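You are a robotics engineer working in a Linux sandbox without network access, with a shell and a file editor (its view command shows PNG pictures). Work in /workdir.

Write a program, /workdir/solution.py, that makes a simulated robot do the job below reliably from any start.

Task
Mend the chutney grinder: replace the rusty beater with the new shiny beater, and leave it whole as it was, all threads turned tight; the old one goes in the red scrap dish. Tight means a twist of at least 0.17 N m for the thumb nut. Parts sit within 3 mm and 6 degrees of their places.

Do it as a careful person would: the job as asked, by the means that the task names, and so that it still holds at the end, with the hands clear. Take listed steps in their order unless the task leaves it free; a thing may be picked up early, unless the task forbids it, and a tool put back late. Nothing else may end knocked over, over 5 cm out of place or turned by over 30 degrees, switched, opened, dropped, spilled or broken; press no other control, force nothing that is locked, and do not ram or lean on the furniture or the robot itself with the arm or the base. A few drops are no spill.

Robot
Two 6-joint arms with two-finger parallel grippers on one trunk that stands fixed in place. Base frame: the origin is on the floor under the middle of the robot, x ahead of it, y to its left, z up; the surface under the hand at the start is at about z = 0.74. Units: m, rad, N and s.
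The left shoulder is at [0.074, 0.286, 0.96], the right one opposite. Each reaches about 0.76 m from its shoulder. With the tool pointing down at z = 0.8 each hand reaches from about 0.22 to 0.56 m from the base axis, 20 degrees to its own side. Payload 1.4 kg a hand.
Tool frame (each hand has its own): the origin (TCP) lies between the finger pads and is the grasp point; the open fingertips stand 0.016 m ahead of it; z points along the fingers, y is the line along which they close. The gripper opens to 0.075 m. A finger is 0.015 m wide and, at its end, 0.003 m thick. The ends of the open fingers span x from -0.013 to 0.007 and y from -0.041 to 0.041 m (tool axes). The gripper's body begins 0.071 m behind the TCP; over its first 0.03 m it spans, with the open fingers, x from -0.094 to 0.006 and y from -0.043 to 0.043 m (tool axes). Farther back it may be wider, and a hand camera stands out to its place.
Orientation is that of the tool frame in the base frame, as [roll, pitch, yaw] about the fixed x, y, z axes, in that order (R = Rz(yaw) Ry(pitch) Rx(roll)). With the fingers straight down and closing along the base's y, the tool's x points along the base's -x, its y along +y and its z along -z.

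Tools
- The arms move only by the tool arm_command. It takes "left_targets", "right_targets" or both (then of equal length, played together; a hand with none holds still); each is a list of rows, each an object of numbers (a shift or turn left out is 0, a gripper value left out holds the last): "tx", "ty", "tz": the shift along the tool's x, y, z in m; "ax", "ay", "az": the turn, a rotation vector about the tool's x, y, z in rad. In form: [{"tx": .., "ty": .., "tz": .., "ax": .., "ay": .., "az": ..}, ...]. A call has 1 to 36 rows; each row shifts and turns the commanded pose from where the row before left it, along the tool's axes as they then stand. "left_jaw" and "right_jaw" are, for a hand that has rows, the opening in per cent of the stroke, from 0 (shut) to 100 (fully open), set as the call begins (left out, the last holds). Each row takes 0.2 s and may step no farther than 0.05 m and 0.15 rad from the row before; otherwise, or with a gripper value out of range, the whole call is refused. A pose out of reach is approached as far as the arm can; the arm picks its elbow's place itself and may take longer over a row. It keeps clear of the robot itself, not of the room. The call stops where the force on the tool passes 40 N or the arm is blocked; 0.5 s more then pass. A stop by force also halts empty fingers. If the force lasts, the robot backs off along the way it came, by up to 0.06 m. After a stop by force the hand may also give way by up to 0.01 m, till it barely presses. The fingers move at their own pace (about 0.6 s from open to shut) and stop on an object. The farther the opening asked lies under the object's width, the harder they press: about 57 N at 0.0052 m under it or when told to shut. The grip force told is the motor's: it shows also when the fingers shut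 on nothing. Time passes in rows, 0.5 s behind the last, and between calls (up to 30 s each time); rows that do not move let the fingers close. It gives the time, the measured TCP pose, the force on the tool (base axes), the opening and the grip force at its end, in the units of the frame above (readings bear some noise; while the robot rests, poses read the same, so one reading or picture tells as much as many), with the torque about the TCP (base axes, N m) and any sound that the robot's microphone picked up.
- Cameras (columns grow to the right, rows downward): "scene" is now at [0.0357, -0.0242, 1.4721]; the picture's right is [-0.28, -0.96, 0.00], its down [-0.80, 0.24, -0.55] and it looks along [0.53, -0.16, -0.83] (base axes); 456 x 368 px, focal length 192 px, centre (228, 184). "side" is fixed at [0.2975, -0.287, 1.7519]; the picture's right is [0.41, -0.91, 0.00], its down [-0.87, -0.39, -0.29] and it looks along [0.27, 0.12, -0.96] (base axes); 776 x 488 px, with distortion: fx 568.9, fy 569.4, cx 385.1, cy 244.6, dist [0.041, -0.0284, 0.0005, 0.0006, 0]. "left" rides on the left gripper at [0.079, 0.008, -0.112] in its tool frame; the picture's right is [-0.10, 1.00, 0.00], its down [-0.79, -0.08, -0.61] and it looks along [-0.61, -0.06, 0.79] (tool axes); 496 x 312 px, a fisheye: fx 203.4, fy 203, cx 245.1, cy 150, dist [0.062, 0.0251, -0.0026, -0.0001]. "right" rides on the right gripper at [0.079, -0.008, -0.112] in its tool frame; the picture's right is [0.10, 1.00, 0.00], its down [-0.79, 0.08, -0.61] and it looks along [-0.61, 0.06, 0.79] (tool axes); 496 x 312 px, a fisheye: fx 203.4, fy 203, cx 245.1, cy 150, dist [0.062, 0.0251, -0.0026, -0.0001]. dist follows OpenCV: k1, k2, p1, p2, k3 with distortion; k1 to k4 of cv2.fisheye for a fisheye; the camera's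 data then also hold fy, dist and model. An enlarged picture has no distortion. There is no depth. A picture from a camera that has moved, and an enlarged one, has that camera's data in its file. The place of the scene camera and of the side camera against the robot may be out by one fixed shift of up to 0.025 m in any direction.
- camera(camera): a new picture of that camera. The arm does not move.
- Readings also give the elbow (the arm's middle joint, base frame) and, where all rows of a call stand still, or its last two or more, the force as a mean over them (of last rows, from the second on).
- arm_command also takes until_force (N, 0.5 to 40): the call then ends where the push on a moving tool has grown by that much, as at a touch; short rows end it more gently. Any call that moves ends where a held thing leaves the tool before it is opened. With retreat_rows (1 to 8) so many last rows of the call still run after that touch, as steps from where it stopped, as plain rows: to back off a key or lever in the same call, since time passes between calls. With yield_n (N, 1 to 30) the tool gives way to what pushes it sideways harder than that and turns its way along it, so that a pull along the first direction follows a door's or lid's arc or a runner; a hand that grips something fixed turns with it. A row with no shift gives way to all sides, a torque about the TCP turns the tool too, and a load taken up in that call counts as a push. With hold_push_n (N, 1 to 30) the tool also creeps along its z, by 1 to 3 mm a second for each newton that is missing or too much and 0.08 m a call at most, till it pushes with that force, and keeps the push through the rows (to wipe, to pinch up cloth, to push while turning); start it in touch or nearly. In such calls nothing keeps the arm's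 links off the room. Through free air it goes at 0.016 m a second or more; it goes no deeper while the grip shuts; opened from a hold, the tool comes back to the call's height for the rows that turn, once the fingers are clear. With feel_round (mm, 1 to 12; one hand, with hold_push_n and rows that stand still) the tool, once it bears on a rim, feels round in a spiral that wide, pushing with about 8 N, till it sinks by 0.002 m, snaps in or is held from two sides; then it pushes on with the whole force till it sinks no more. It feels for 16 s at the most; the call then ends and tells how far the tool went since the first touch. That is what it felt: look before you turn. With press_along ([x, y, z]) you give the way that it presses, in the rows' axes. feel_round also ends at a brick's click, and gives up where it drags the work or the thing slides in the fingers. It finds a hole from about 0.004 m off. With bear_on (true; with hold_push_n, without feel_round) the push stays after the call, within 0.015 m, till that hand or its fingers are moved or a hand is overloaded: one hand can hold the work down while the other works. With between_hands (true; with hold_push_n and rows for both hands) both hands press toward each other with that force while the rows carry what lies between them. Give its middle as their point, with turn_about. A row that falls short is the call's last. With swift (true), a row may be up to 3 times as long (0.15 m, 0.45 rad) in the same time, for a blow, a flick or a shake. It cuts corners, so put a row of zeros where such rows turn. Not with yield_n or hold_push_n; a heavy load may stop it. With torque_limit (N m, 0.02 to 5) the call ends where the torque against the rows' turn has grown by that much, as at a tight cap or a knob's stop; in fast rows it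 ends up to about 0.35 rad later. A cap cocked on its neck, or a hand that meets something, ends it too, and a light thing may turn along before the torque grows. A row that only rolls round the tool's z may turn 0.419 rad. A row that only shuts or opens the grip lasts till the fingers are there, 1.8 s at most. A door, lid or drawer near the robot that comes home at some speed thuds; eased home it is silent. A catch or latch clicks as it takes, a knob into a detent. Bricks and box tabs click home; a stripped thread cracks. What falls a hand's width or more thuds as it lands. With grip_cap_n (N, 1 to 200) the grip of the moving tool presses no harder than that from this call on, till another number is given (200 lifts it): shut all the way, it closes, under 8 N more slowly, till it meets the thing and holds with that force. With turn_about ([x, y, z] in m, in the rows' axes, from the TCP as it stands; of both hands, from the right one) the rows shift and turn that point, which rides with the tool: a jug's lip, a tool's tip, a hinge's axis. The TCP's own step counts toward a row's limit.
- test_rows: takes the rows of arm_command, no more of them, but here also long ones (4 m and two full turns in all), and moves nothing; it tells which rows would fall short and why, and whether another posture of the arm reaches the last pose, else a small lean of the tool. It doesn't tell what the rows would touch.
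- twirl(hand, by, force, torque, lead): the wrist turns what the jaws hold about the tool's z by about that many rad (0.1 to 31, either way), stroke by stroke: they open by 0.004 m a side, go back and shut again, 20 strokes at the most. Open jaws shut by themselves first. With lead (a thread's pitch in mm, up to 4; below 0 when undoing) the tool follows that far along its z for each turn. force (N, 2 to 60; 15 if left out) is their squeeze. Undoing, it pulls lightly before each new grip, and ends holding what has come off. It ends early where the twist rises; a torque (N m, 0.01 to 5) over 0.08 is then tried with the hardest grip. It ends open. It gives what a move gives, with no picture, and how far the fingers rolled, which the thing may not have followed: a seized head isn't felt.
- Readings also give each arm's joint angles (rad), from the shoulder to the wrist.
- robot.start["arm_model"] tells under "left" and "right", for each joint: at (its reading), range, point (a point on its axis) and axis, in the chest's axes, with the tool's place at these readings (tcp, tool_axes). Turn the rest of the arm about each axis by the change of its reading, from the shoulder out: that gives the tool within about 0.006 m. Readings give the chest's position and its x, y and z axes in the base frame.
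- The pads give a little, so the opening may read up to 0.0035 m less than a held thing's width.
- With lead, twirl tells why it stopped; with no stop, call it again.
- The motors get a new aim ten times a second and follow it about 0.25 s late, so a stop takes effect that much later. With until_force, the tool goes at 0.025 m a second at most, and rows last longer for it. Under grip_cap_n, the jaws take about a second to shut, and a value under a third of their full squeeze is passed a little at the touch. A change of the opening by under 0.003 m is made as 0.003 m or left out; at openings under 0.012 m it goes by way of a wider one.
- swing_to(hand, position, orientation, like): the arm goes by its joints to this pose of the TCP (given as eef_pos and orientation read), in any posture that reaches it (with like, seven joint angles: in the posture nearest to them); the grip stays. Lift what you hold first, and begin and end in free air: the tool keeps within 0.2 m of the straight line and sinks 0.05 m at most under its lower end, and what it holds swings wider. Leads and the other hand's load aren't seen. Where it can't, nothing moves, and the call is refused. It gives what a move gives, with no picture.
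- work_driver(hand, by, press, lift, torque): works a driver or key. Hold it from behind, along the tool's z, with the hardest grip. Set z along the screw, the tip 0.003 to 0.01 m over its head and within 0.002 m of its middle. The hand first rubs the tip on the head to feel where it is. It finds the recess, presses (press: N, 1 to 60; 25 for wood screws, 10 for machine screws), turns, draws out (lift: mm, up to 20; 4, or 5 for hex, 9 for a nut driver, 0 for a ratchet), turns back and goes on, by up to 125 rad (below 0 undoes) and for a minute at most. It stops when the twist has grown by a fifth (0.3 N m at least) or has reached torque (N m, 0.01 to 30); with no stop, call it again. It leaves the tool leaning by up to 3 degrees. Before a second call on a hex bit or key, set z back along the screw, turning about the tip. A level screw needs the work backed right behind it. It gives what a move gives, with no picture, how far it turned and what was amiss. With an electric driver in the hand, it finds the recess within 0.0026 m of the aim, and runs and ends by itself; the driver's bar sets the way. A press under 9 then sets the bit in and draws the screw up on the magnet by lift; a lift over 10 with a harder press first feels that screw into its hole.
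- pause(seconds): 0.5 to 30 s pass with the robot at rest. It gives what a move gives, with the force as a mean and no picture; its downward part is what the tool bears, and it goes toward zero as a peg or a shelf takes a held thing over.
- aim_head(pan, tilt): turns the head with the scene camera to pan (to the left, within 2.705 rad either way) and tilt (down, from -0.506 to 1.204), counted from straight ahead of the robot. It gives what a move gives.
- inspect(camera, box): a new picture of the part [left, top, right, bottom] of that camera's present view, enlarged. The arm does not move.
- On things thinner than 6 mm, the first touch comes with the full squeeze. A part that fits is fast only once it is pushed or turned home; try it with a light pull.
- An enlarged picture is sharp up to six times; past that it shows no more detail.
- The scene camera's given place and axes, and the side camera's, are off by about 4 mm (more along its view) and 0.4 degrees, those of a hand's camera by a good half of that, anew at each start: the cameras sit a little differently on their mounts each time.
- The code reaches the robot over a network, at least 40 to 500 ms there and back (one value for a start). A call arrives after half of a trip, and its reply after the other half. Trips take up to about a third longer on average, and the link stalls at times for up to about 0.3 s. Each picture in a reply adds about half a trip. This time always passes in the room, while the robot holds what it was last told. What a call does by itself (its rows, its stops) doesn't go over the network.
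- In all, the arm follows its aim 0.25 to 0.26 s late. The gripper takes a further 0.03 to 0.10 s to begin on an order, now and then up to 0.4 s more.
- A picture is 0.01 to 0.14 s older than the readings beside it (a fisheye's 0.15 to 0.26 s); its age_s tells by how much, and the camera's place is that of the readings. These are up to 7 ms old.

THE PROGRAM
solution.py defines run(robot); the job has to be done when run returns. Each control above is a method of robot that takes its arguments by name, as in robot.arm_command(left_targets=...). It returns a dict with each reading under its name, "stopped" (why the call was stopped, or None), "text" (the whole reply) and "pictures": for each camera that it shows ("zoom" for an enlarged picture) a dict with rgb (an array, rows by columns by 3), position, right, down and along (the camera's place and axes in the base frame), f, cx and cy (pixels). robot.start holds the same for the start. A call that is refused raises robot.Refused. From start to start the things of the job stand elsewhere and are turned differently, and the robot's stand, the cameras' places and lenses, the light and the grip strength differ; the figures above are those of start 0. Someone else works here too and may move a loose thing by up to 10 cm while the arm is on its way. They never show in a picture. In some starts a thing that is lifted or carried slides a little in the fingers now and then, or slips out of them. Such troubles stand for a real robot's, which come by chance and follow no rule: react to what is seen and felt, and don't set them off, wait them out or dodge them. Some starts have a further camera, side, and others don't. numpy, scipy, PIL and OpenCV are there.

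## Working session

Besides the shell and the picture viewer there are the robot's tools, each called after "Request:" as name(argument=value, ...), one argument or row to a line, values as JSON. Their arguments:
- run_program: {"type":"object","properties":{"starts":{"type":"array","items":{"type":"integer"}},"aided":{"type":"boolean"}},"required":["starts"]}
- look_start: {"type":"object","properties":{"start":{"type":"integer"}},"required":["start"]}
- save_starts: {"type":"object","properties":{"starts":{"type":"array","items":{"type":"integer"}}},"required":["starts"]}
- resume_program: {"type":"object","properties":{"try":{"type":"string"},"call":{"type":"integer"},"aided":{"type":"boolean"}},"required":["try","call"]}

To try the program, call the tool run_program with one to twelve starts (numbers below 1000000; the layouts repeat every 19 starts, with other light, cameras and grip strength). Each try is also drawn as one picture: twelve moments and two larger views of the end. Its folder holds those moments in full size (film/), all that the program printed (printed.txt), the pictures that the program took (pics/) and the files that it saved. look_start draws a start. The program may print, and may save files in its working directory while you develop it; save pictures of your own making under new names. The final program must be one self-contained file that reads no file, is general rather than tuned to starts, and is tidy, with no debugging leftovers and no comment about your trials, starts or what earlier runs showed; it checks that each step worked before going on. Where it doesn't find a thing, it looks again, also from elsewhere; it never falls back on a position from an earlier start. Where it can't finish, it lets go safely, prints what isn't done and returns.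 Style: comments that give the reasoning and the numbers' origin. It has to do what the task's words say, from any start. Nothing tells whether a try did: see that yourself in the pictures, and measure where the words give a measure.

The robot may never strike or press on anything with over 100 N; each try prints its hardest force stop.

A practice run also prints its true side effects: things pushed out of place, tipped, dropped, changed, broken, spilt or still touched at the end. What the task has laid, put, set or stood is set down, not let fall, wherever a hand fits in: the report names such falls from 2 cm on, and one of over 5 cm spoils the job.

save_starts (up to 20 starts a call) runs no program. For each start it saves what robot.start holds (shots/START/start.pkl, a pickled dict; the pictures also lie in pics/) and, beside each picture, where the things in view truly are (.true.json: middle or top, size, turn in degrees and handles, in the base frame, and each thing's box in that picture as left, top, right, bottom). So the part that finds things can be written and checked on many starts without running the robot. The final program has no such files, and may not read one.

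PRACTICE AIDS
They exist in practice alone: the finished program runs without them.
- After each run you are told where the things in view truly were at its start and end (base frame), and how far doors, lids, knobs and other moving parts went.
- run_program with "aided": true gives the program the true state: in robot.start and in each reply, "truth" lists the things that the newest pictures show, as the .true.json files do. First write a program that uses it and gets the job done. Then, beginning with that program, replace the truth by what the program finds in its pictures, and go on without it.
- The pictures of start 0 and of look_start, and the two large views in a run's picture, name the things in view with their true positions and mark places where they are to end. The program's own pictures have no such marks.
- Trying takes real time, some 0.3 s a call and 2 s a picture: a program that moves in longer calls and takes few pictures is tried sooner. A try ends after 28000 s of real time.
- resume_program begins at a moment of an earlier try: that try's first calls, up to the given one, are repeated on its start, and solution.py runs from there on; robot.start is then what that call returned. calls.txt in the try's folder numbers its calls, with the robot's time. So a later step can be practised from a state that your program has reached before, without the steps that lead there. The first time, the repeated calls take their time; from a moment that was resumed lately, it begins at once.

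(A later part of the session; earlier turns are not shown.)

View /tmp/m.png

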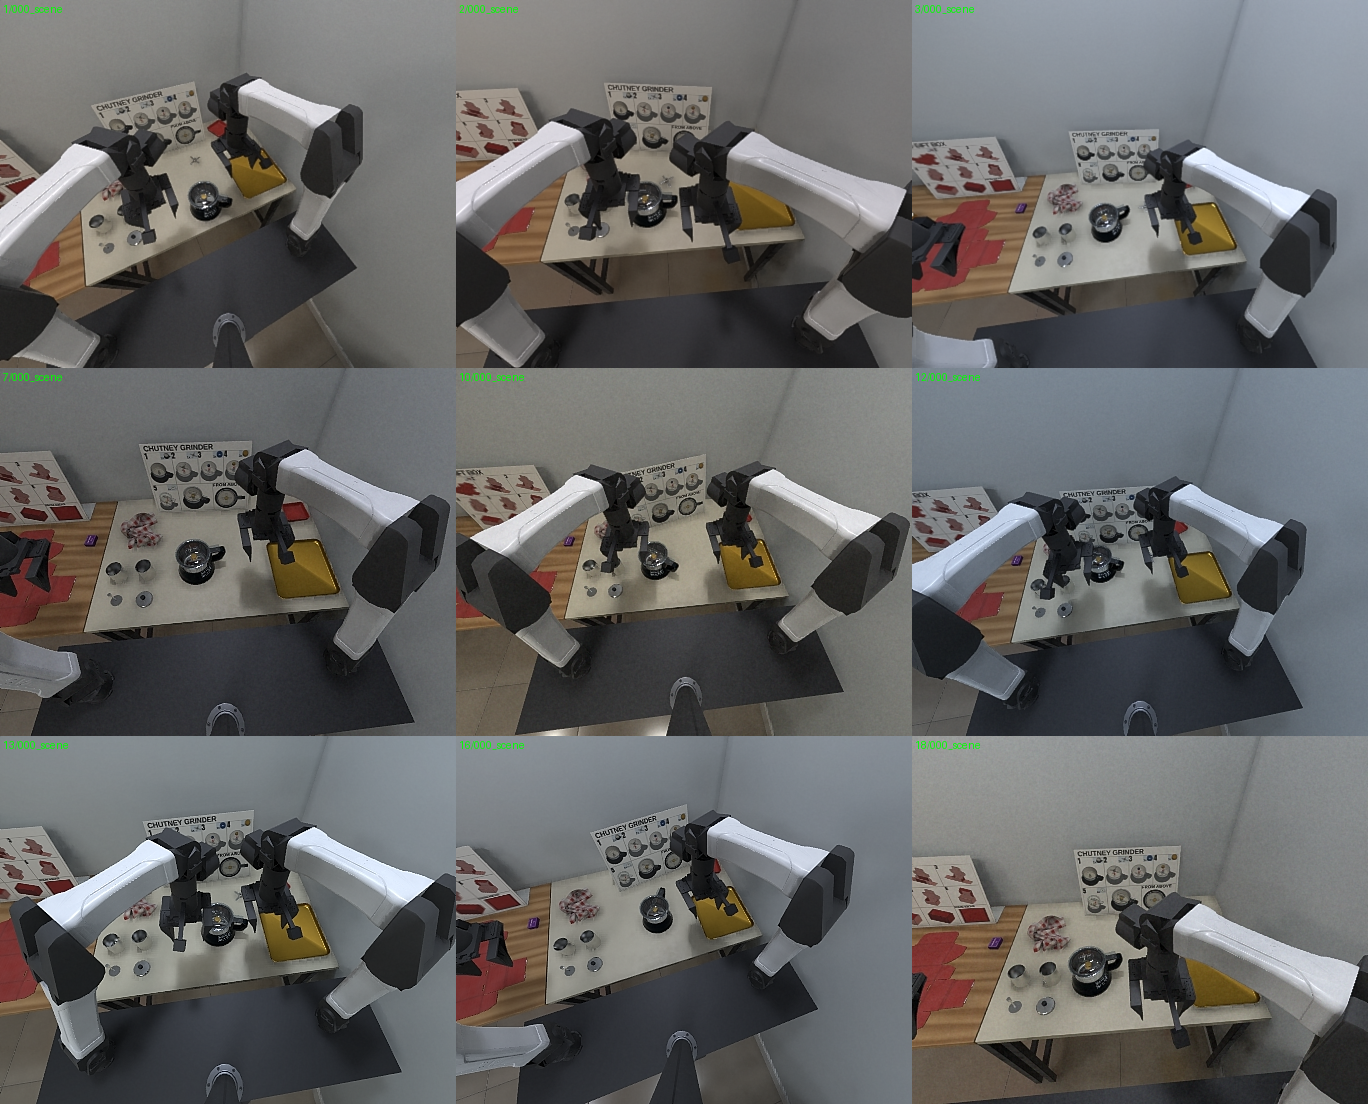

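```bash
cd /workdir && for r in 018 019 023 024 025 026 027 029; do echo "=== $r"; d=$(ls -d runs/${r}_*); awk '/^def run\(robot\)/{p=1} p' $d/solution.py | cut -c1-260; done
```

```text
=== 018
def run(robot):
    A=cached_arms(robot,'/workdir/runs/008_start5/cal.pkl');L,R=A['left'],A['right']
    L.command,L.p,L.R,R.command,R.p,R.R=pickle.load(open('/workdir/runs/017_start5/state.pkl','rb'))
    J=np.array([0.389,-0.0665,0]);az=R.azimuth(J);z=0.836;tot=0
    R.move(J+[0,0,0.865],down(az-1.2),jaw=0.036);R.settle();zoom(R,J+[0,0,0.83],40)
    R.move(J+[0,0,z],step=0.01);R.settle();R.grip(0);J=at_height(R.pose()[0],0);zoom(R,J+[0,0,0.83],40)
    for k in range(8):
        R.move(J+[0,0,z],down(az-1.2+0.012*(k+1)),rest=1)
    for k in range(14):
        R.move(J+[0,0,z+0.001],down(az+1.2),angle=0.14);tot+=2.4
        T=truth(robot,None,cam='right');n=T['thumb nut'];dbg('   turned',round(tot/2/np.pi,2),n['centre'],n['yaw'],n['tilt'],T['chutney jar']['centre'],T['chutney jar']['yaw'])
        z1=R.pose()[0][2]
        R.move(R.p+0.003*UP,rest=1)
        T=truth(robot,None,cam='right');n2=T['thumb nut'];dbg('   pulled',n2['centre'],T['chutney jar']['centre'],T['chutney jar']['tilt'])
        if n2['centre'][2]-T['chutney jar']['centre'][2]-(n['centre'][2]-0.796)>0.0018: break
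        R.move(R.p-0.003*UP);z=0.836+n['centre'][2]-0.8275
        R.grip(0.036);R.move(J+[0,0,z],down(az-1.2),angle=0.14);R.grip(0)
    R.move(J+[0,0,0.86],step=0.01);zoom(R,J+[0,0,0.84],40)
    R.move(J+[0,0,0.885]);zoom(R,J+[0,0,0.82],30);R.look()
    pickle.dump((L.command,L.p,L.R,R.command,R.p,R.R),open('state.pkl','wb'))
=== 019
def run(robot):
    L,R=resume_arms(robot,'/workdir/runs/008_start5/cal.pkl','018_start5')
    J=np.array([0.3906,-0.0728,0]);az=R.azimuth(J);z=0.842;tot=5.35*2*np.pi
    R.move(R.p+[0,0,0.002],until_force=0.5)
    for k in range(14):
        R.grip(0.034);R.move(J+[0,0,z],down(az-1.2),angle=0.14);R.grip(0)
        R.move(J+[0,0,z+0.002],down(az+1.2),angle=0.14);tot+=2.4
        z1=R.pose()[0][2]
        R.move(R.p+0.003*UP,rest=1);z2=R.pose()[0][2]
        dbg('   turned',round(tot/2/np.pi,2),z1,z2,R.force[2]);T=tr(robot,'thumb nut','chutney jar')
        if z2-z1>0.0015: break
        R.move(R.p-0.003*UP);z+=0.0005
    R.move(J+[0,0,0.86],step=0.01);zoom(R,J+[0,0,0.84],40)
    R.move(J+[0,0,0.885]);zoom(R,J+[0,0,0.825],25);tr(robot,'thumb nut','chutney jar')
=== 023
def run(robot):
    L,R=resume_arms(robot,'/workdir/runs/008_start5/cal.pkl','022_start5')
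    J=np.array([0.3915,-0.0715,0]);az=R.azimuth(J)
    R.move(J+[0,0,0.862]);R.settle(0.001,upright=False);R.move(J+[0,0,0.845],step=0.004);R.move(J+[0,0,0.813],step=0.006);tr(robot,'rusty beater')
    R.grip(0.028);R.move(J+[0,0,0.885]);tr(robot,'rusty beater')
    C=np.array([0.4356,-0.2557,0])
    R.move(C+[0,0,0.885],down(0.2),jaw=0.034);R.move(C+[0,0,0.78]);R.settle(0.001,upright=False);R.move(C+[0,0,0.760],step=0.006);R.grip(0);tr(robot,'sealing collar')
    R.move(C+[0,0,0.885]);R.move(J+[0,0,0.885],down(az));R.move(J+[0,0,0.852]);R.settle(0.001,upright=False);zoom(R,J+[0,0,0.835],40);tr(robot,'sealing collar')
    R.move(J+[0,0,0.835],step=0.003);R.move(J+[0,0,0.821],step=0.004);tr(robot,'sealing collar');R.grip(0.03);R.move(J+[0,0,0.885]);tr(robot,'sealing collar')
    C=np.array([0.4744,-0.26,0])
    R.move(C+[0,0,0.885],down(0.2),jaw=0.038);R.move(C+[0,0,0.785]);R.settle(0.001,upright=False);R.move(C+[0,0,0.762],step=0.006);R.grip(0);tr(robot,'thumb nut')
    R.move(C+[0,0,0.885]);R.move(J+[0,0,0.885],down(az+1.2));R.move(J+[0,0,0.856]);R.settle(0.001,upright=False);zoom(R,J+[0,0,0.84],40);tr(robot,'thumb nut')
    for z in (0.848,0.845,0.842,0.840):R.move(J+[0,0,z],step=0.002,rest=2);tr(robot,'thumb nut')
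    for k in range(4):
        R.move(R=down(az+1.2-0.6*(k+1)),angle=0.14);tr(robot,'thumb nut')
    z1=R.pose()[0][2];R.move(R.p+0.008*UP,rest=2,step=0.003);tr(robot,'thumb nut','chutney jar')
=== 024
def run(robot):
    L,R=resume_arms(robot,'/workdir/runs/008_start5/cal.pkl','023_start5')
    J=np.array([0.3915,-0.0715,0]);az=R.azimuth(J);z=0.8435
    R.grip(0.034);R.move(J+[0,0,z]);resync(R)
    for k in range(22):
        R.move(J+[0,0,z],down(az+1.2),angle=0.14);R.grip(0)
        ok=R.move(J+[0,0,z-0.0005],down(az-1.2),angle=0.14,torque_limit=0.15);z-=0.0005
        tr(robot,'thumb nut','chutney jar')
        if not ok: break
        R.grip(0.034)
=== 025
def run(robot):
    L,R=resume_arms(robot,'/workdir/runs/008_start5/cal.pkl','024_start5')
    y0=yaw_of(R.R)
    for k in range(36):
        R.move(R=down(y0-0.025*(k+1)),rest=2)
        T=truth(robot,None,'right');y=np.degrees(yaw_of(R.pose()[1]))
        dbg('X',k,'cmd %.1f got %.1f'%(np.degrees(y0-0.025*(k+1)),y),'Tz',R.torque[2],'nut',T['thumb nut']['yaw'],'jar',T['chutney jar']['yaw'],'beater',T.get('rusty beater',{}).get('yaw'),[l for l in R.reply['text'].split('\n') if 'heard' in l or 'stop' in l]
=== 026
def run(robot):
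    L,R=resume_arms(robot,'/workdir/runs/008_start5/cal.pkl','025_start5')
    y0=yaw_of(R.R)
    for k in range(30):
        R.move(R=down(y0-0.04*(k+1)),rest=2)
        T=truth(robot,None,'right');y=np.degrees(yaw_of(R.pose()[1]))
        dbg('X',k,'cmd %.1f got %.1f'%(np.degrees(y0-0.04*(k+1)),y),'Tz',R.torque[2],'nut',T['thumb nut']['yaw'],'jar',T['chutney jar']['yaw'],'beater',T.get('rusty beater',{}).get('yaw'),[l for l in R.reply['text'].split('\n') if 'heard' in l or 'stop' in l])
    dbg('X',T['thumb nut'],T['chutney jar'])
=== 027
def run(robot):
    L,R=resume_arms(robot,'/workdir/runs/008_start5/cal.pkl','025_start5')
    R.grip(0.036);resync(R);R.move(at_height(R.p,0.90))
    T=tr(robot,'thumb nut','chutney jar');J=at_height(np.array(T['thumb nut']['centre'])-[0.0015,0.0095,0],0);jy=np.radians(T['chutney jar']['yaw'])
    C=np.array([0.394,-0.3772,0]);y=np.radians(101-180)
    R.move(C+[0,0,0.88],down(y));R.move(C+[0,0,0.81]);R.settle(0.001);zoom(R,C+[0,0,0.77],150);R.move(C+[0,0,0.782],step=0.008);R.settle(0.001,upright=False);R.grip(0);tr(robot,'chutney jar lid')
    R.move(C+[0,0,0.915]);R.move(J+[0,0,0.915],down(jy-np.pi));R.settle(0.001);R.look();tr(robot,'chutney jar lid','chutney jar','thumb nut')
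    for z in np.arange(0.902,0.866,-0.003):
        R.move(J+[0,0,z],step=0.003,rest=2);tr(robot,'chutney jar lid')
=== 029
def run(robot):
    L,R=resume_arms(robot,'/workdir/runs/008_start5/cal.pkl','027_start5')
    J=np.array([0.3897,-0.0745,0]);Q=R.R;side=Q[:,1];along=Q[:,0]
    z0=0.892-0.006   # TCP height at home (from the touch at 0.892 with the plug on the rim)
    for off in (0.0*along,0.003*along,-0.003*along):
        dbg('OFF',off)
        pivot=np.array(J)+off+0.056*side+(z0-0.038)*UP      # low edge of the plug when home
        def at(tilt,out,up):
            M=turn(np.cross(UP,side)*tilt);return pivot+M@(J+off+z0*UP-pivot)-out*side+up*UP,M@Q
        R.move(*at(0.12,0.006,0.02));R.settle(0.001);R.move(*at(0.12,0.006,0.002),step=0.005);tr(robot,'chutney jar lid')
        R.move(*at(0.12,-0.004,0.002),step=0.003,rest=2);tr(robot,'chutney jar lid','chutney jar')
        for t in (0.08,0.04,0.0):
            R.move(*at(t,-0.004,0.002-0.02*(0.12-t)),angle=0.015,rest=2);tr(robot,'chutney jar lid','chutney jar')
        for d in (0.003,0.006,0.009,0.012):
            R.move(*at(0,0,-d),step=0.002,rest=2);tr(robot,'chutney jar lid','chutney jar')
            if 'heard' in R.reply['text']: break
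        for k in range(8):
            R.move(R.p+0.004*UP,rest=1)
        tr(robot,'chutney jar lid','chutney jar')
```

```bash
cd /workdir && grep -v "^  view" runs/025_start5/out.txt | cut -c1-230 | tail -42; echo; grep -v "^  view" runs/029_start5/out.txt | cut -c1-200 | head -30
```

```text
  . r t700.4 n3  [ 0.3926 -0.0748  0.8331] e [ 0.6 -1.1 -0.1] [0.2 0.  3.3] F [4.2 3.6 0.2] T [0.04 0.08 0.33] w 0.023 g 57.7 
X 15 cmd 32.0 got 35.3 Tz 0.33 nut 96.0 jar 136.0 beater 135.0 []
  . r t701.7 n3  [ 0.3927 -0.0747  0.8328] e [ 0.7 -1.1 -0.4] [0.2 0.3 3.3] F [-0.7  1.4  0.1] T [-0.17 -0.12  0.38] w 0.023 g 58.2 
X 16 cmd 30.6 got 33.8 Tz 0.38 nut 96.0 jar 136.0 beater 135.0 []
  . r t702.9 n3  [ 0.3926 -0.0746  0.833 ] e [ 0.6 -1.  -0.2] [0.3 0.1 3. ] F [3.9 4.1 0.3] T [-0.07 -0.03  0.3 ] w 0.023 g 57.5 
X 17 cmd 29.1 got 32.1 Tz 0.3 nut 95.0 jar 136.0 beater 135.0 []
  . r t704.2 n3  [ 0.3928 -0.0746  0.8328] e [ 0.8 -0.9 -0.4] [0.1 0.2 3.3] F [-4.9 -2.4 -0.2] T [0.1  0.02 0.26] w 0.0227 g 57.8 
X 18 cmd 27.7 got 31.0 Tz 0.26 nut 95.0 jar 136.0 beater 135.0 []
  . r t705.5 n3  [ 0.393  -0.0745  0.8331] e [ 1.  -0.8 -0.1] [0.3 0.2 2.9] F [3.  3.  0.1] T [-0.11  0.03  0.22] w 0.0227 g 58.1 
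X 19 cmd 26.3 got 29.2 Tz 0.22 nut 95.0 jar 136.0 beater 135.0 []
  . r t706.8 n3  [ 0.3926 -0.074   0.8331] e [ 0.6 -0.4 -0.1] [0.  0.4 2.7] F [-1.2 -0.7 -0.1] T [-0.07 -0.06  0.26] w 0.0227 g 58.1 
X 20 cmd 24.8 got 27.5 Tz 0.26 nut 95.0 jar 136.0 beater 135.0 []
  . r t708.0 n3  [ 0.3931 -0.0739  0.8333] e [ 1.1 -0.3  0.1] [0.2 0.2 2.5] F [ 3.5  3.5 -0. ] T [-0.12 -0.05  0.22] w 0.0227 g 57.4 
X 21 cmd 23.4 got 25.9 Tz 0.22 nut 95.0 jar 136.0 beater 135.0 []
  . r t709.3 n3  [ 0.393  -0.0736  0.833 ] e [ 1.   0.  -0.2] [0.1 0.2 2.4] F [-1.3 -0.9 -0.2] T [0.13 0.   0.15] w 0.0223 g 58.1 
X 22 cmd 22.0 got 24.3 Tz 0.15 nut 95.0 jar 136.0 beater 135.0 []
  . r t710.6 n3  [ 0.3931 -0.0736  0.8332] e [1.1 0.  0. ] [ 0.1 -0.1  2.8] F [ 5.2  3.  -0.1] T [-0.06 -0.05  0.2 ] w 0.0223 g 58.0 
X 23 cmd 20.5 got 23.3 Tz 0.2 nut 95.0 jar 136.0 beater 135.0 []
  . r t711.9 n3  [ 0.3934 -0.0737  0.8332] e [ 1.4 -0.   0. ] [0.3 0.2 3.1] F [-0.1  1.   0.3] T [-0.06 -0.1   0.25] w 0.0223 g 57.8 
X 24 cmd 19.1 got 22.2 Tz 0.25 nut 94.0 jar 136.0 beater 135.0 []
  . r t713.1 n3  [ 0.3934 -0.0739  0.8333] e [ 1.4 -0.2  0.1] [ 0.4 -0.2  3. ] F [ 1.5  1.7 -0.3] T [0.1  0.04 0.27] w 0.0223 g 58.1 
X 25 cmd 17.7 got 20.7 Tz 0.27 nut 94.0 jar 136.0 beater 135.0 []
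  . r t714.4 n3  [ 0.3933 -0.0742  0.8332] e [ 1.3 -0.5  0. ] [0.3 0.1 3.3] F [-7.2 -3.6  0.1] T [ 0.08 -0.04  0.31] w 0.0223 g 58.1 
X 26 cmd 16.2 got 19.5 Tz 0.31 nut 94.0 jar 135.0 beater 134.0 []
  . r t715.8 n3  [ 0.3935 -0.0741  0.8333] e [ 1.5 -0.4  0.1] [0.3 0.  3.6] F [-0.1  0.3  0.4] T [ 0.21 -0.03  0.34] w 0.0223 g 57.6 
X 27 cmd 14.8 got 18.4 Tz 0.34 nut 93.0 jar 135.0 beater 134.0 []
  . r t717.1 n3  [ 0.3935 -0.0743  0.8333] e [ 1.5 -0.6  0.1] [0.4 0.1 3.6] F [1.4 2.1 0.4] T [-0.07 -0.02  0.44] w 0.0223 g 58.2 
X 28 cmd 13.4 got 17.0 Tz 0.44 nut 93.0 jar 135.0 beater 134.0 []
  . r t718.3 n3  [ 0.3935 -0.0743  0.8333] e [ 1.5 -0.6  0.1] [ 0.3 -0.   4.3] F [2.4 2.2 0.1] T [0.12 0.03 0.42] w 0.0223 g 58.1 
X 29 cmd 11.9 got 16.2 Tz 0.42 nut 92.0 jar 135.0 beater 134.0 []
  . r t719.6 n3  [ 0.3933 -0.0751  0.8331] e [ 1.3 -1.4 -0.1] [0.4 0.2 4. ] F [-0.   1.6  0. ] T [ 0.02 -0.11  0.48] w 0.0223 g 58.1 
X 30 cmd 10.5 got 14.5 Tz 0.48 nut 91.0 jar 135.0 beater 134.0 []
  . r t720.9 n3  [ 0.3933 -0.0752  0.8332] e [ 1.3 -1.5 -0. ] [0.4 0.2 4.4] F [-3.3 -0.4 -0.3] T [ 0.16 -0.11  0.49] w 0.0223 g 58.1 
X 31 cmd 9.1 got 13.5 Tz 0.49 nut 91.0 jar 135.0 beater 134.0 []
  . r t722.2 n3  [ 0.3932 -0.0752  0.8332] e [ 1.2 -1.6 -0. ] [0.2 0.3 4.7] F [-5.2 -3.  -0.1] T [ 0.21 -0.05  0.48] w 0.0223 g 58.3 
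X 32 cmd 7.6 got 12.3 Tz 0.48 nut 90.0 jar 135.0 beater 133.0 []
  . r t723.4 n3  [ 0.3932 -0.0754  0.8332] e [ 1.2 -1.8 -0. ] [0.2 0.4 4.8] F [-1.4 -0.3  0.4] T [ 0.2  -0.09  0.55] w 0.0223 g 58.0 
X 33 cmd 6.2 got 11.0 Tz 0.55 nut 89.0 jar 135.0 beater 133.0 []
  . r t724.7 n3  [ 0.3926 -0.0757  0.8333] e [ 0.6 -2.   0.1] [0.1 0.5 5. ] F [-3.5 -1.4 -0.2] T [ 0.17 -0.15  0.54] w 0.0223 g 57.5 
X 34 cmd 4.8 got 9.7 Tz 0.54 nut 88.0 jar 135.0 beater 133.0 []
  . r t726.0 n3  [ 0.3925 -0.076   0.8334] e [ 0.5 -2.4  0.2] [0.3 0.6 5. ] F [3.  3.9 0. ] T [ 0.03 -0.11  0.58] w 0.0223 g 58.2 
X 35 cmd 3.3 got 8.3 Tz 0.58 nut 87.0 jar 135.0 beater 133.0 []

OFF [-0.  0.  0.]
  . r t747.0 n1  [ 0.3883 -0.0768  0.9129] e [-0.6 -1.6  0.5] [0.2 0.  0.5] F [-5.9 -3.8 -2.2] T [ 0.01 -0.04  0.02] w 0.0133 g 58.6 
  . r t748.0 n2  [ 0.3905 -0.0749  0.9129] e [1.6 0.3 0.5] [ 0.4 -0.2  0.5] F [-4.  -3.  -1.6] T [-0.01 -0.01  0.05] w 0.0133 g 58.1 
  . r t749.0 n2  [ 0.3881 -0.0754  0.9113] e [-0.9 -0.1 -1.1] [0.1 0.1 0.2] F [2.4 1.  1. ] T [-0.01  0.04  0.05] w 0.0133 g 58.2 
  . r t749.9 n2  [ 0.3895 -0.0744  0.9126] e [0.5 0.9 0.2] [ 0.2 -0.1  0.2] F [-3.1 -2.3 -2.2] T [0.03 0.   0.04] w 0.0133 g 57.8 
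  . r t750.9 n2  [ 0.3895 -0.0744  0.9126] e [0.5 0.9 0.2] [ 0.2 -0.1  0.2] F [-2.9 -2.4 -1.4] T [0.03 0.01 0.03] w 0.0133 g 57.8 
  . r t752.3 n4  [ 0.3887 -0.0753  0.8956] e [-0.2 -0.1  1.2] [0.2 0.  0.1] F [-1.3 -0.4  0.4] T [0.   0.05 0.03] w 0.0133 g 58.1 
   T lid [0.376, -0.056, 0.876] y134 t7; | hand
  . r t754.1 n6  [ 0.3952 -0.0696  0.8942] e [-0.9 -1.5 -0.2] [0.  0.4 0.2] F [-5.8 -3.7 -0.8] T [ 0.05 -0.03  0.  ] w 0.0133 g 58.1 
   T lid [0.382, -0.051, 0.875] y134 t7; jar [0.374, -0.05, 0.796] y135 t0; | hand
  . r t755.8 n5  [ 0.3937 -0.0711  0.8893] e [-1.1 -1.7 -2.3] [-0.8  0.7  0.1] F [4.2 2.7 0.1] T [-0.04 -0.01 -0.04] w 0.0133 g 58.0 
   T lid [0.38, -0.052, 0.87] y134 t6; jar [0.374, -0.05, 0.796] y135 t0; | hand
  . r t757.5 n5  [ 0.3927 -0.0723  0.8885] e [-0.9 -1.7 -0.1] [-0.6  0.3 -0.2] F [4.3 2.2 1.8] T [ 0.02 -0.07 -0.04] w 0.0133 g 57.9 
   T lid [0.379, -0.052, 0.869] y134 t3; jar [0.374, -0.05, 0.795] y135 t0; | hand
  . r t759.2 n5  [ 0.3913 -0.0732  0.8852] e [-1.2 -1.5 -0.4] [-0.6  0.5  0.1] F [3.6 1.5 3.4] T [ 0.14 -0.2  -0.06] w 0.0133 g 57.9 
   T lid [0.379, -0.053, 0.866] y134 t1; jar [0.374, -0.05, 0.796] y135 t0; | hand
  . r t760.9 n5  [ 0.3905 -0.0734  0.884 ] e [0.8 1.1 1. ] [-0.   0.2  0. ] F [4.3 1.9 4.1] T [ 0.11 -0.16 -0.01] w 0.0133 g 58.2 
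   T lid [0.378, -0.054, 0.865] y134 t0; jar [0.374, -0.05, 0.796] y135 t0; | hand
  . r t762.3 n4  [ 0.3902 -0.0735  0.8835] e [0.5 1.  3.5] [0.  0.2 0. ] F [4.8 2.  9.4] T [-0.2   0.03  0.02] w 0.0133 g 57.7 
   T lid [0.378, -0.054, 0.865] y134 t0; jar [0.374, -0.05, 0.795] y135 t0; | hand
  . r t763.8 n4  [ 0.3901 -0.0736  0.883 ] e [0.4 0.9 6. ] [ 0.2  0.2 -0. ] F [ 0.7 -0.1 10.8] T [-0.21  0.   -0.03] w 0.0133 g 58.1 
   T lid [0.378, -0.054, 0.865] y134 t0; jar [0.374, -0.05, 0.795] y135 t0; | hand
  . r t765.3 n4  [ 0.3898 -0.0736  0.8816] e [0.1 0.9 7.6] [0.3 0.  0. ] F [ 3.4  0.2 14. ] T [-0.42  0.26  0.03] w 0.0133 g 57.7 ['heard: snap']
   T lid [0.378, -0.054, 0.864] y134 t0; jar [0.374, -0.05, 0.795] y135 t0; | hand
  . r t766.4 n2  [ 0.3901 -0.0735  0.8821] e [0.4 1.  4.1] [0.3 0.  0. ] F [-1.7 -2.5  6.8] T [-0.29  0.1   0.02] w 0.0133 g 58.2 
  . r t767.4 n2  [ 0.3902 -0.0734  0.8829] e [0.5 1.1 0.9] [0.2 0.  0. ] F [-5.6 -3.9 -1. ] T [ 0.13 -0.12 -0.01] w 0.0133 g 57.7 
  . r t768.3 n2  [ 0.3906 -0.0736  0.8844] e [ 0.9  0.9 -1.6] [-0.1 -0.   0. ] F [-5.8 -3.8 -5. ] T [0.11 0.03 0.03] w 0.0133 g 57.7 
  . r t769.3 n2  [ 0.391  -0.0743  0.8865] e [ 1.3  0.2 -3.5] [-0.3 -0.1  0.1] F [-3.9 -1.3 -7.7] T [0.01 0.01 0.03] w 0.0133 g 58.2 
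  . r t770.3 n2  [ 0.3921 -0.0752  0.8892] e [ 2.4 -0.7 -4.8] [-0.7 -0.3  0.1] F [-4.8 -2.4 -8.4] T [-0.06 -0.05  0.02] w 0.0133 g 58.0 
  . r t771.3 n2  [ 0.3928 -0.0759  0.892 ] e [ 3.1 -1.4 -6. ] [-1.1 -0.5  0.2] F [-3.  -1.1 -8.5] T [-0.16 -0.16  0.03] w 0.0133 g 58.3 
```

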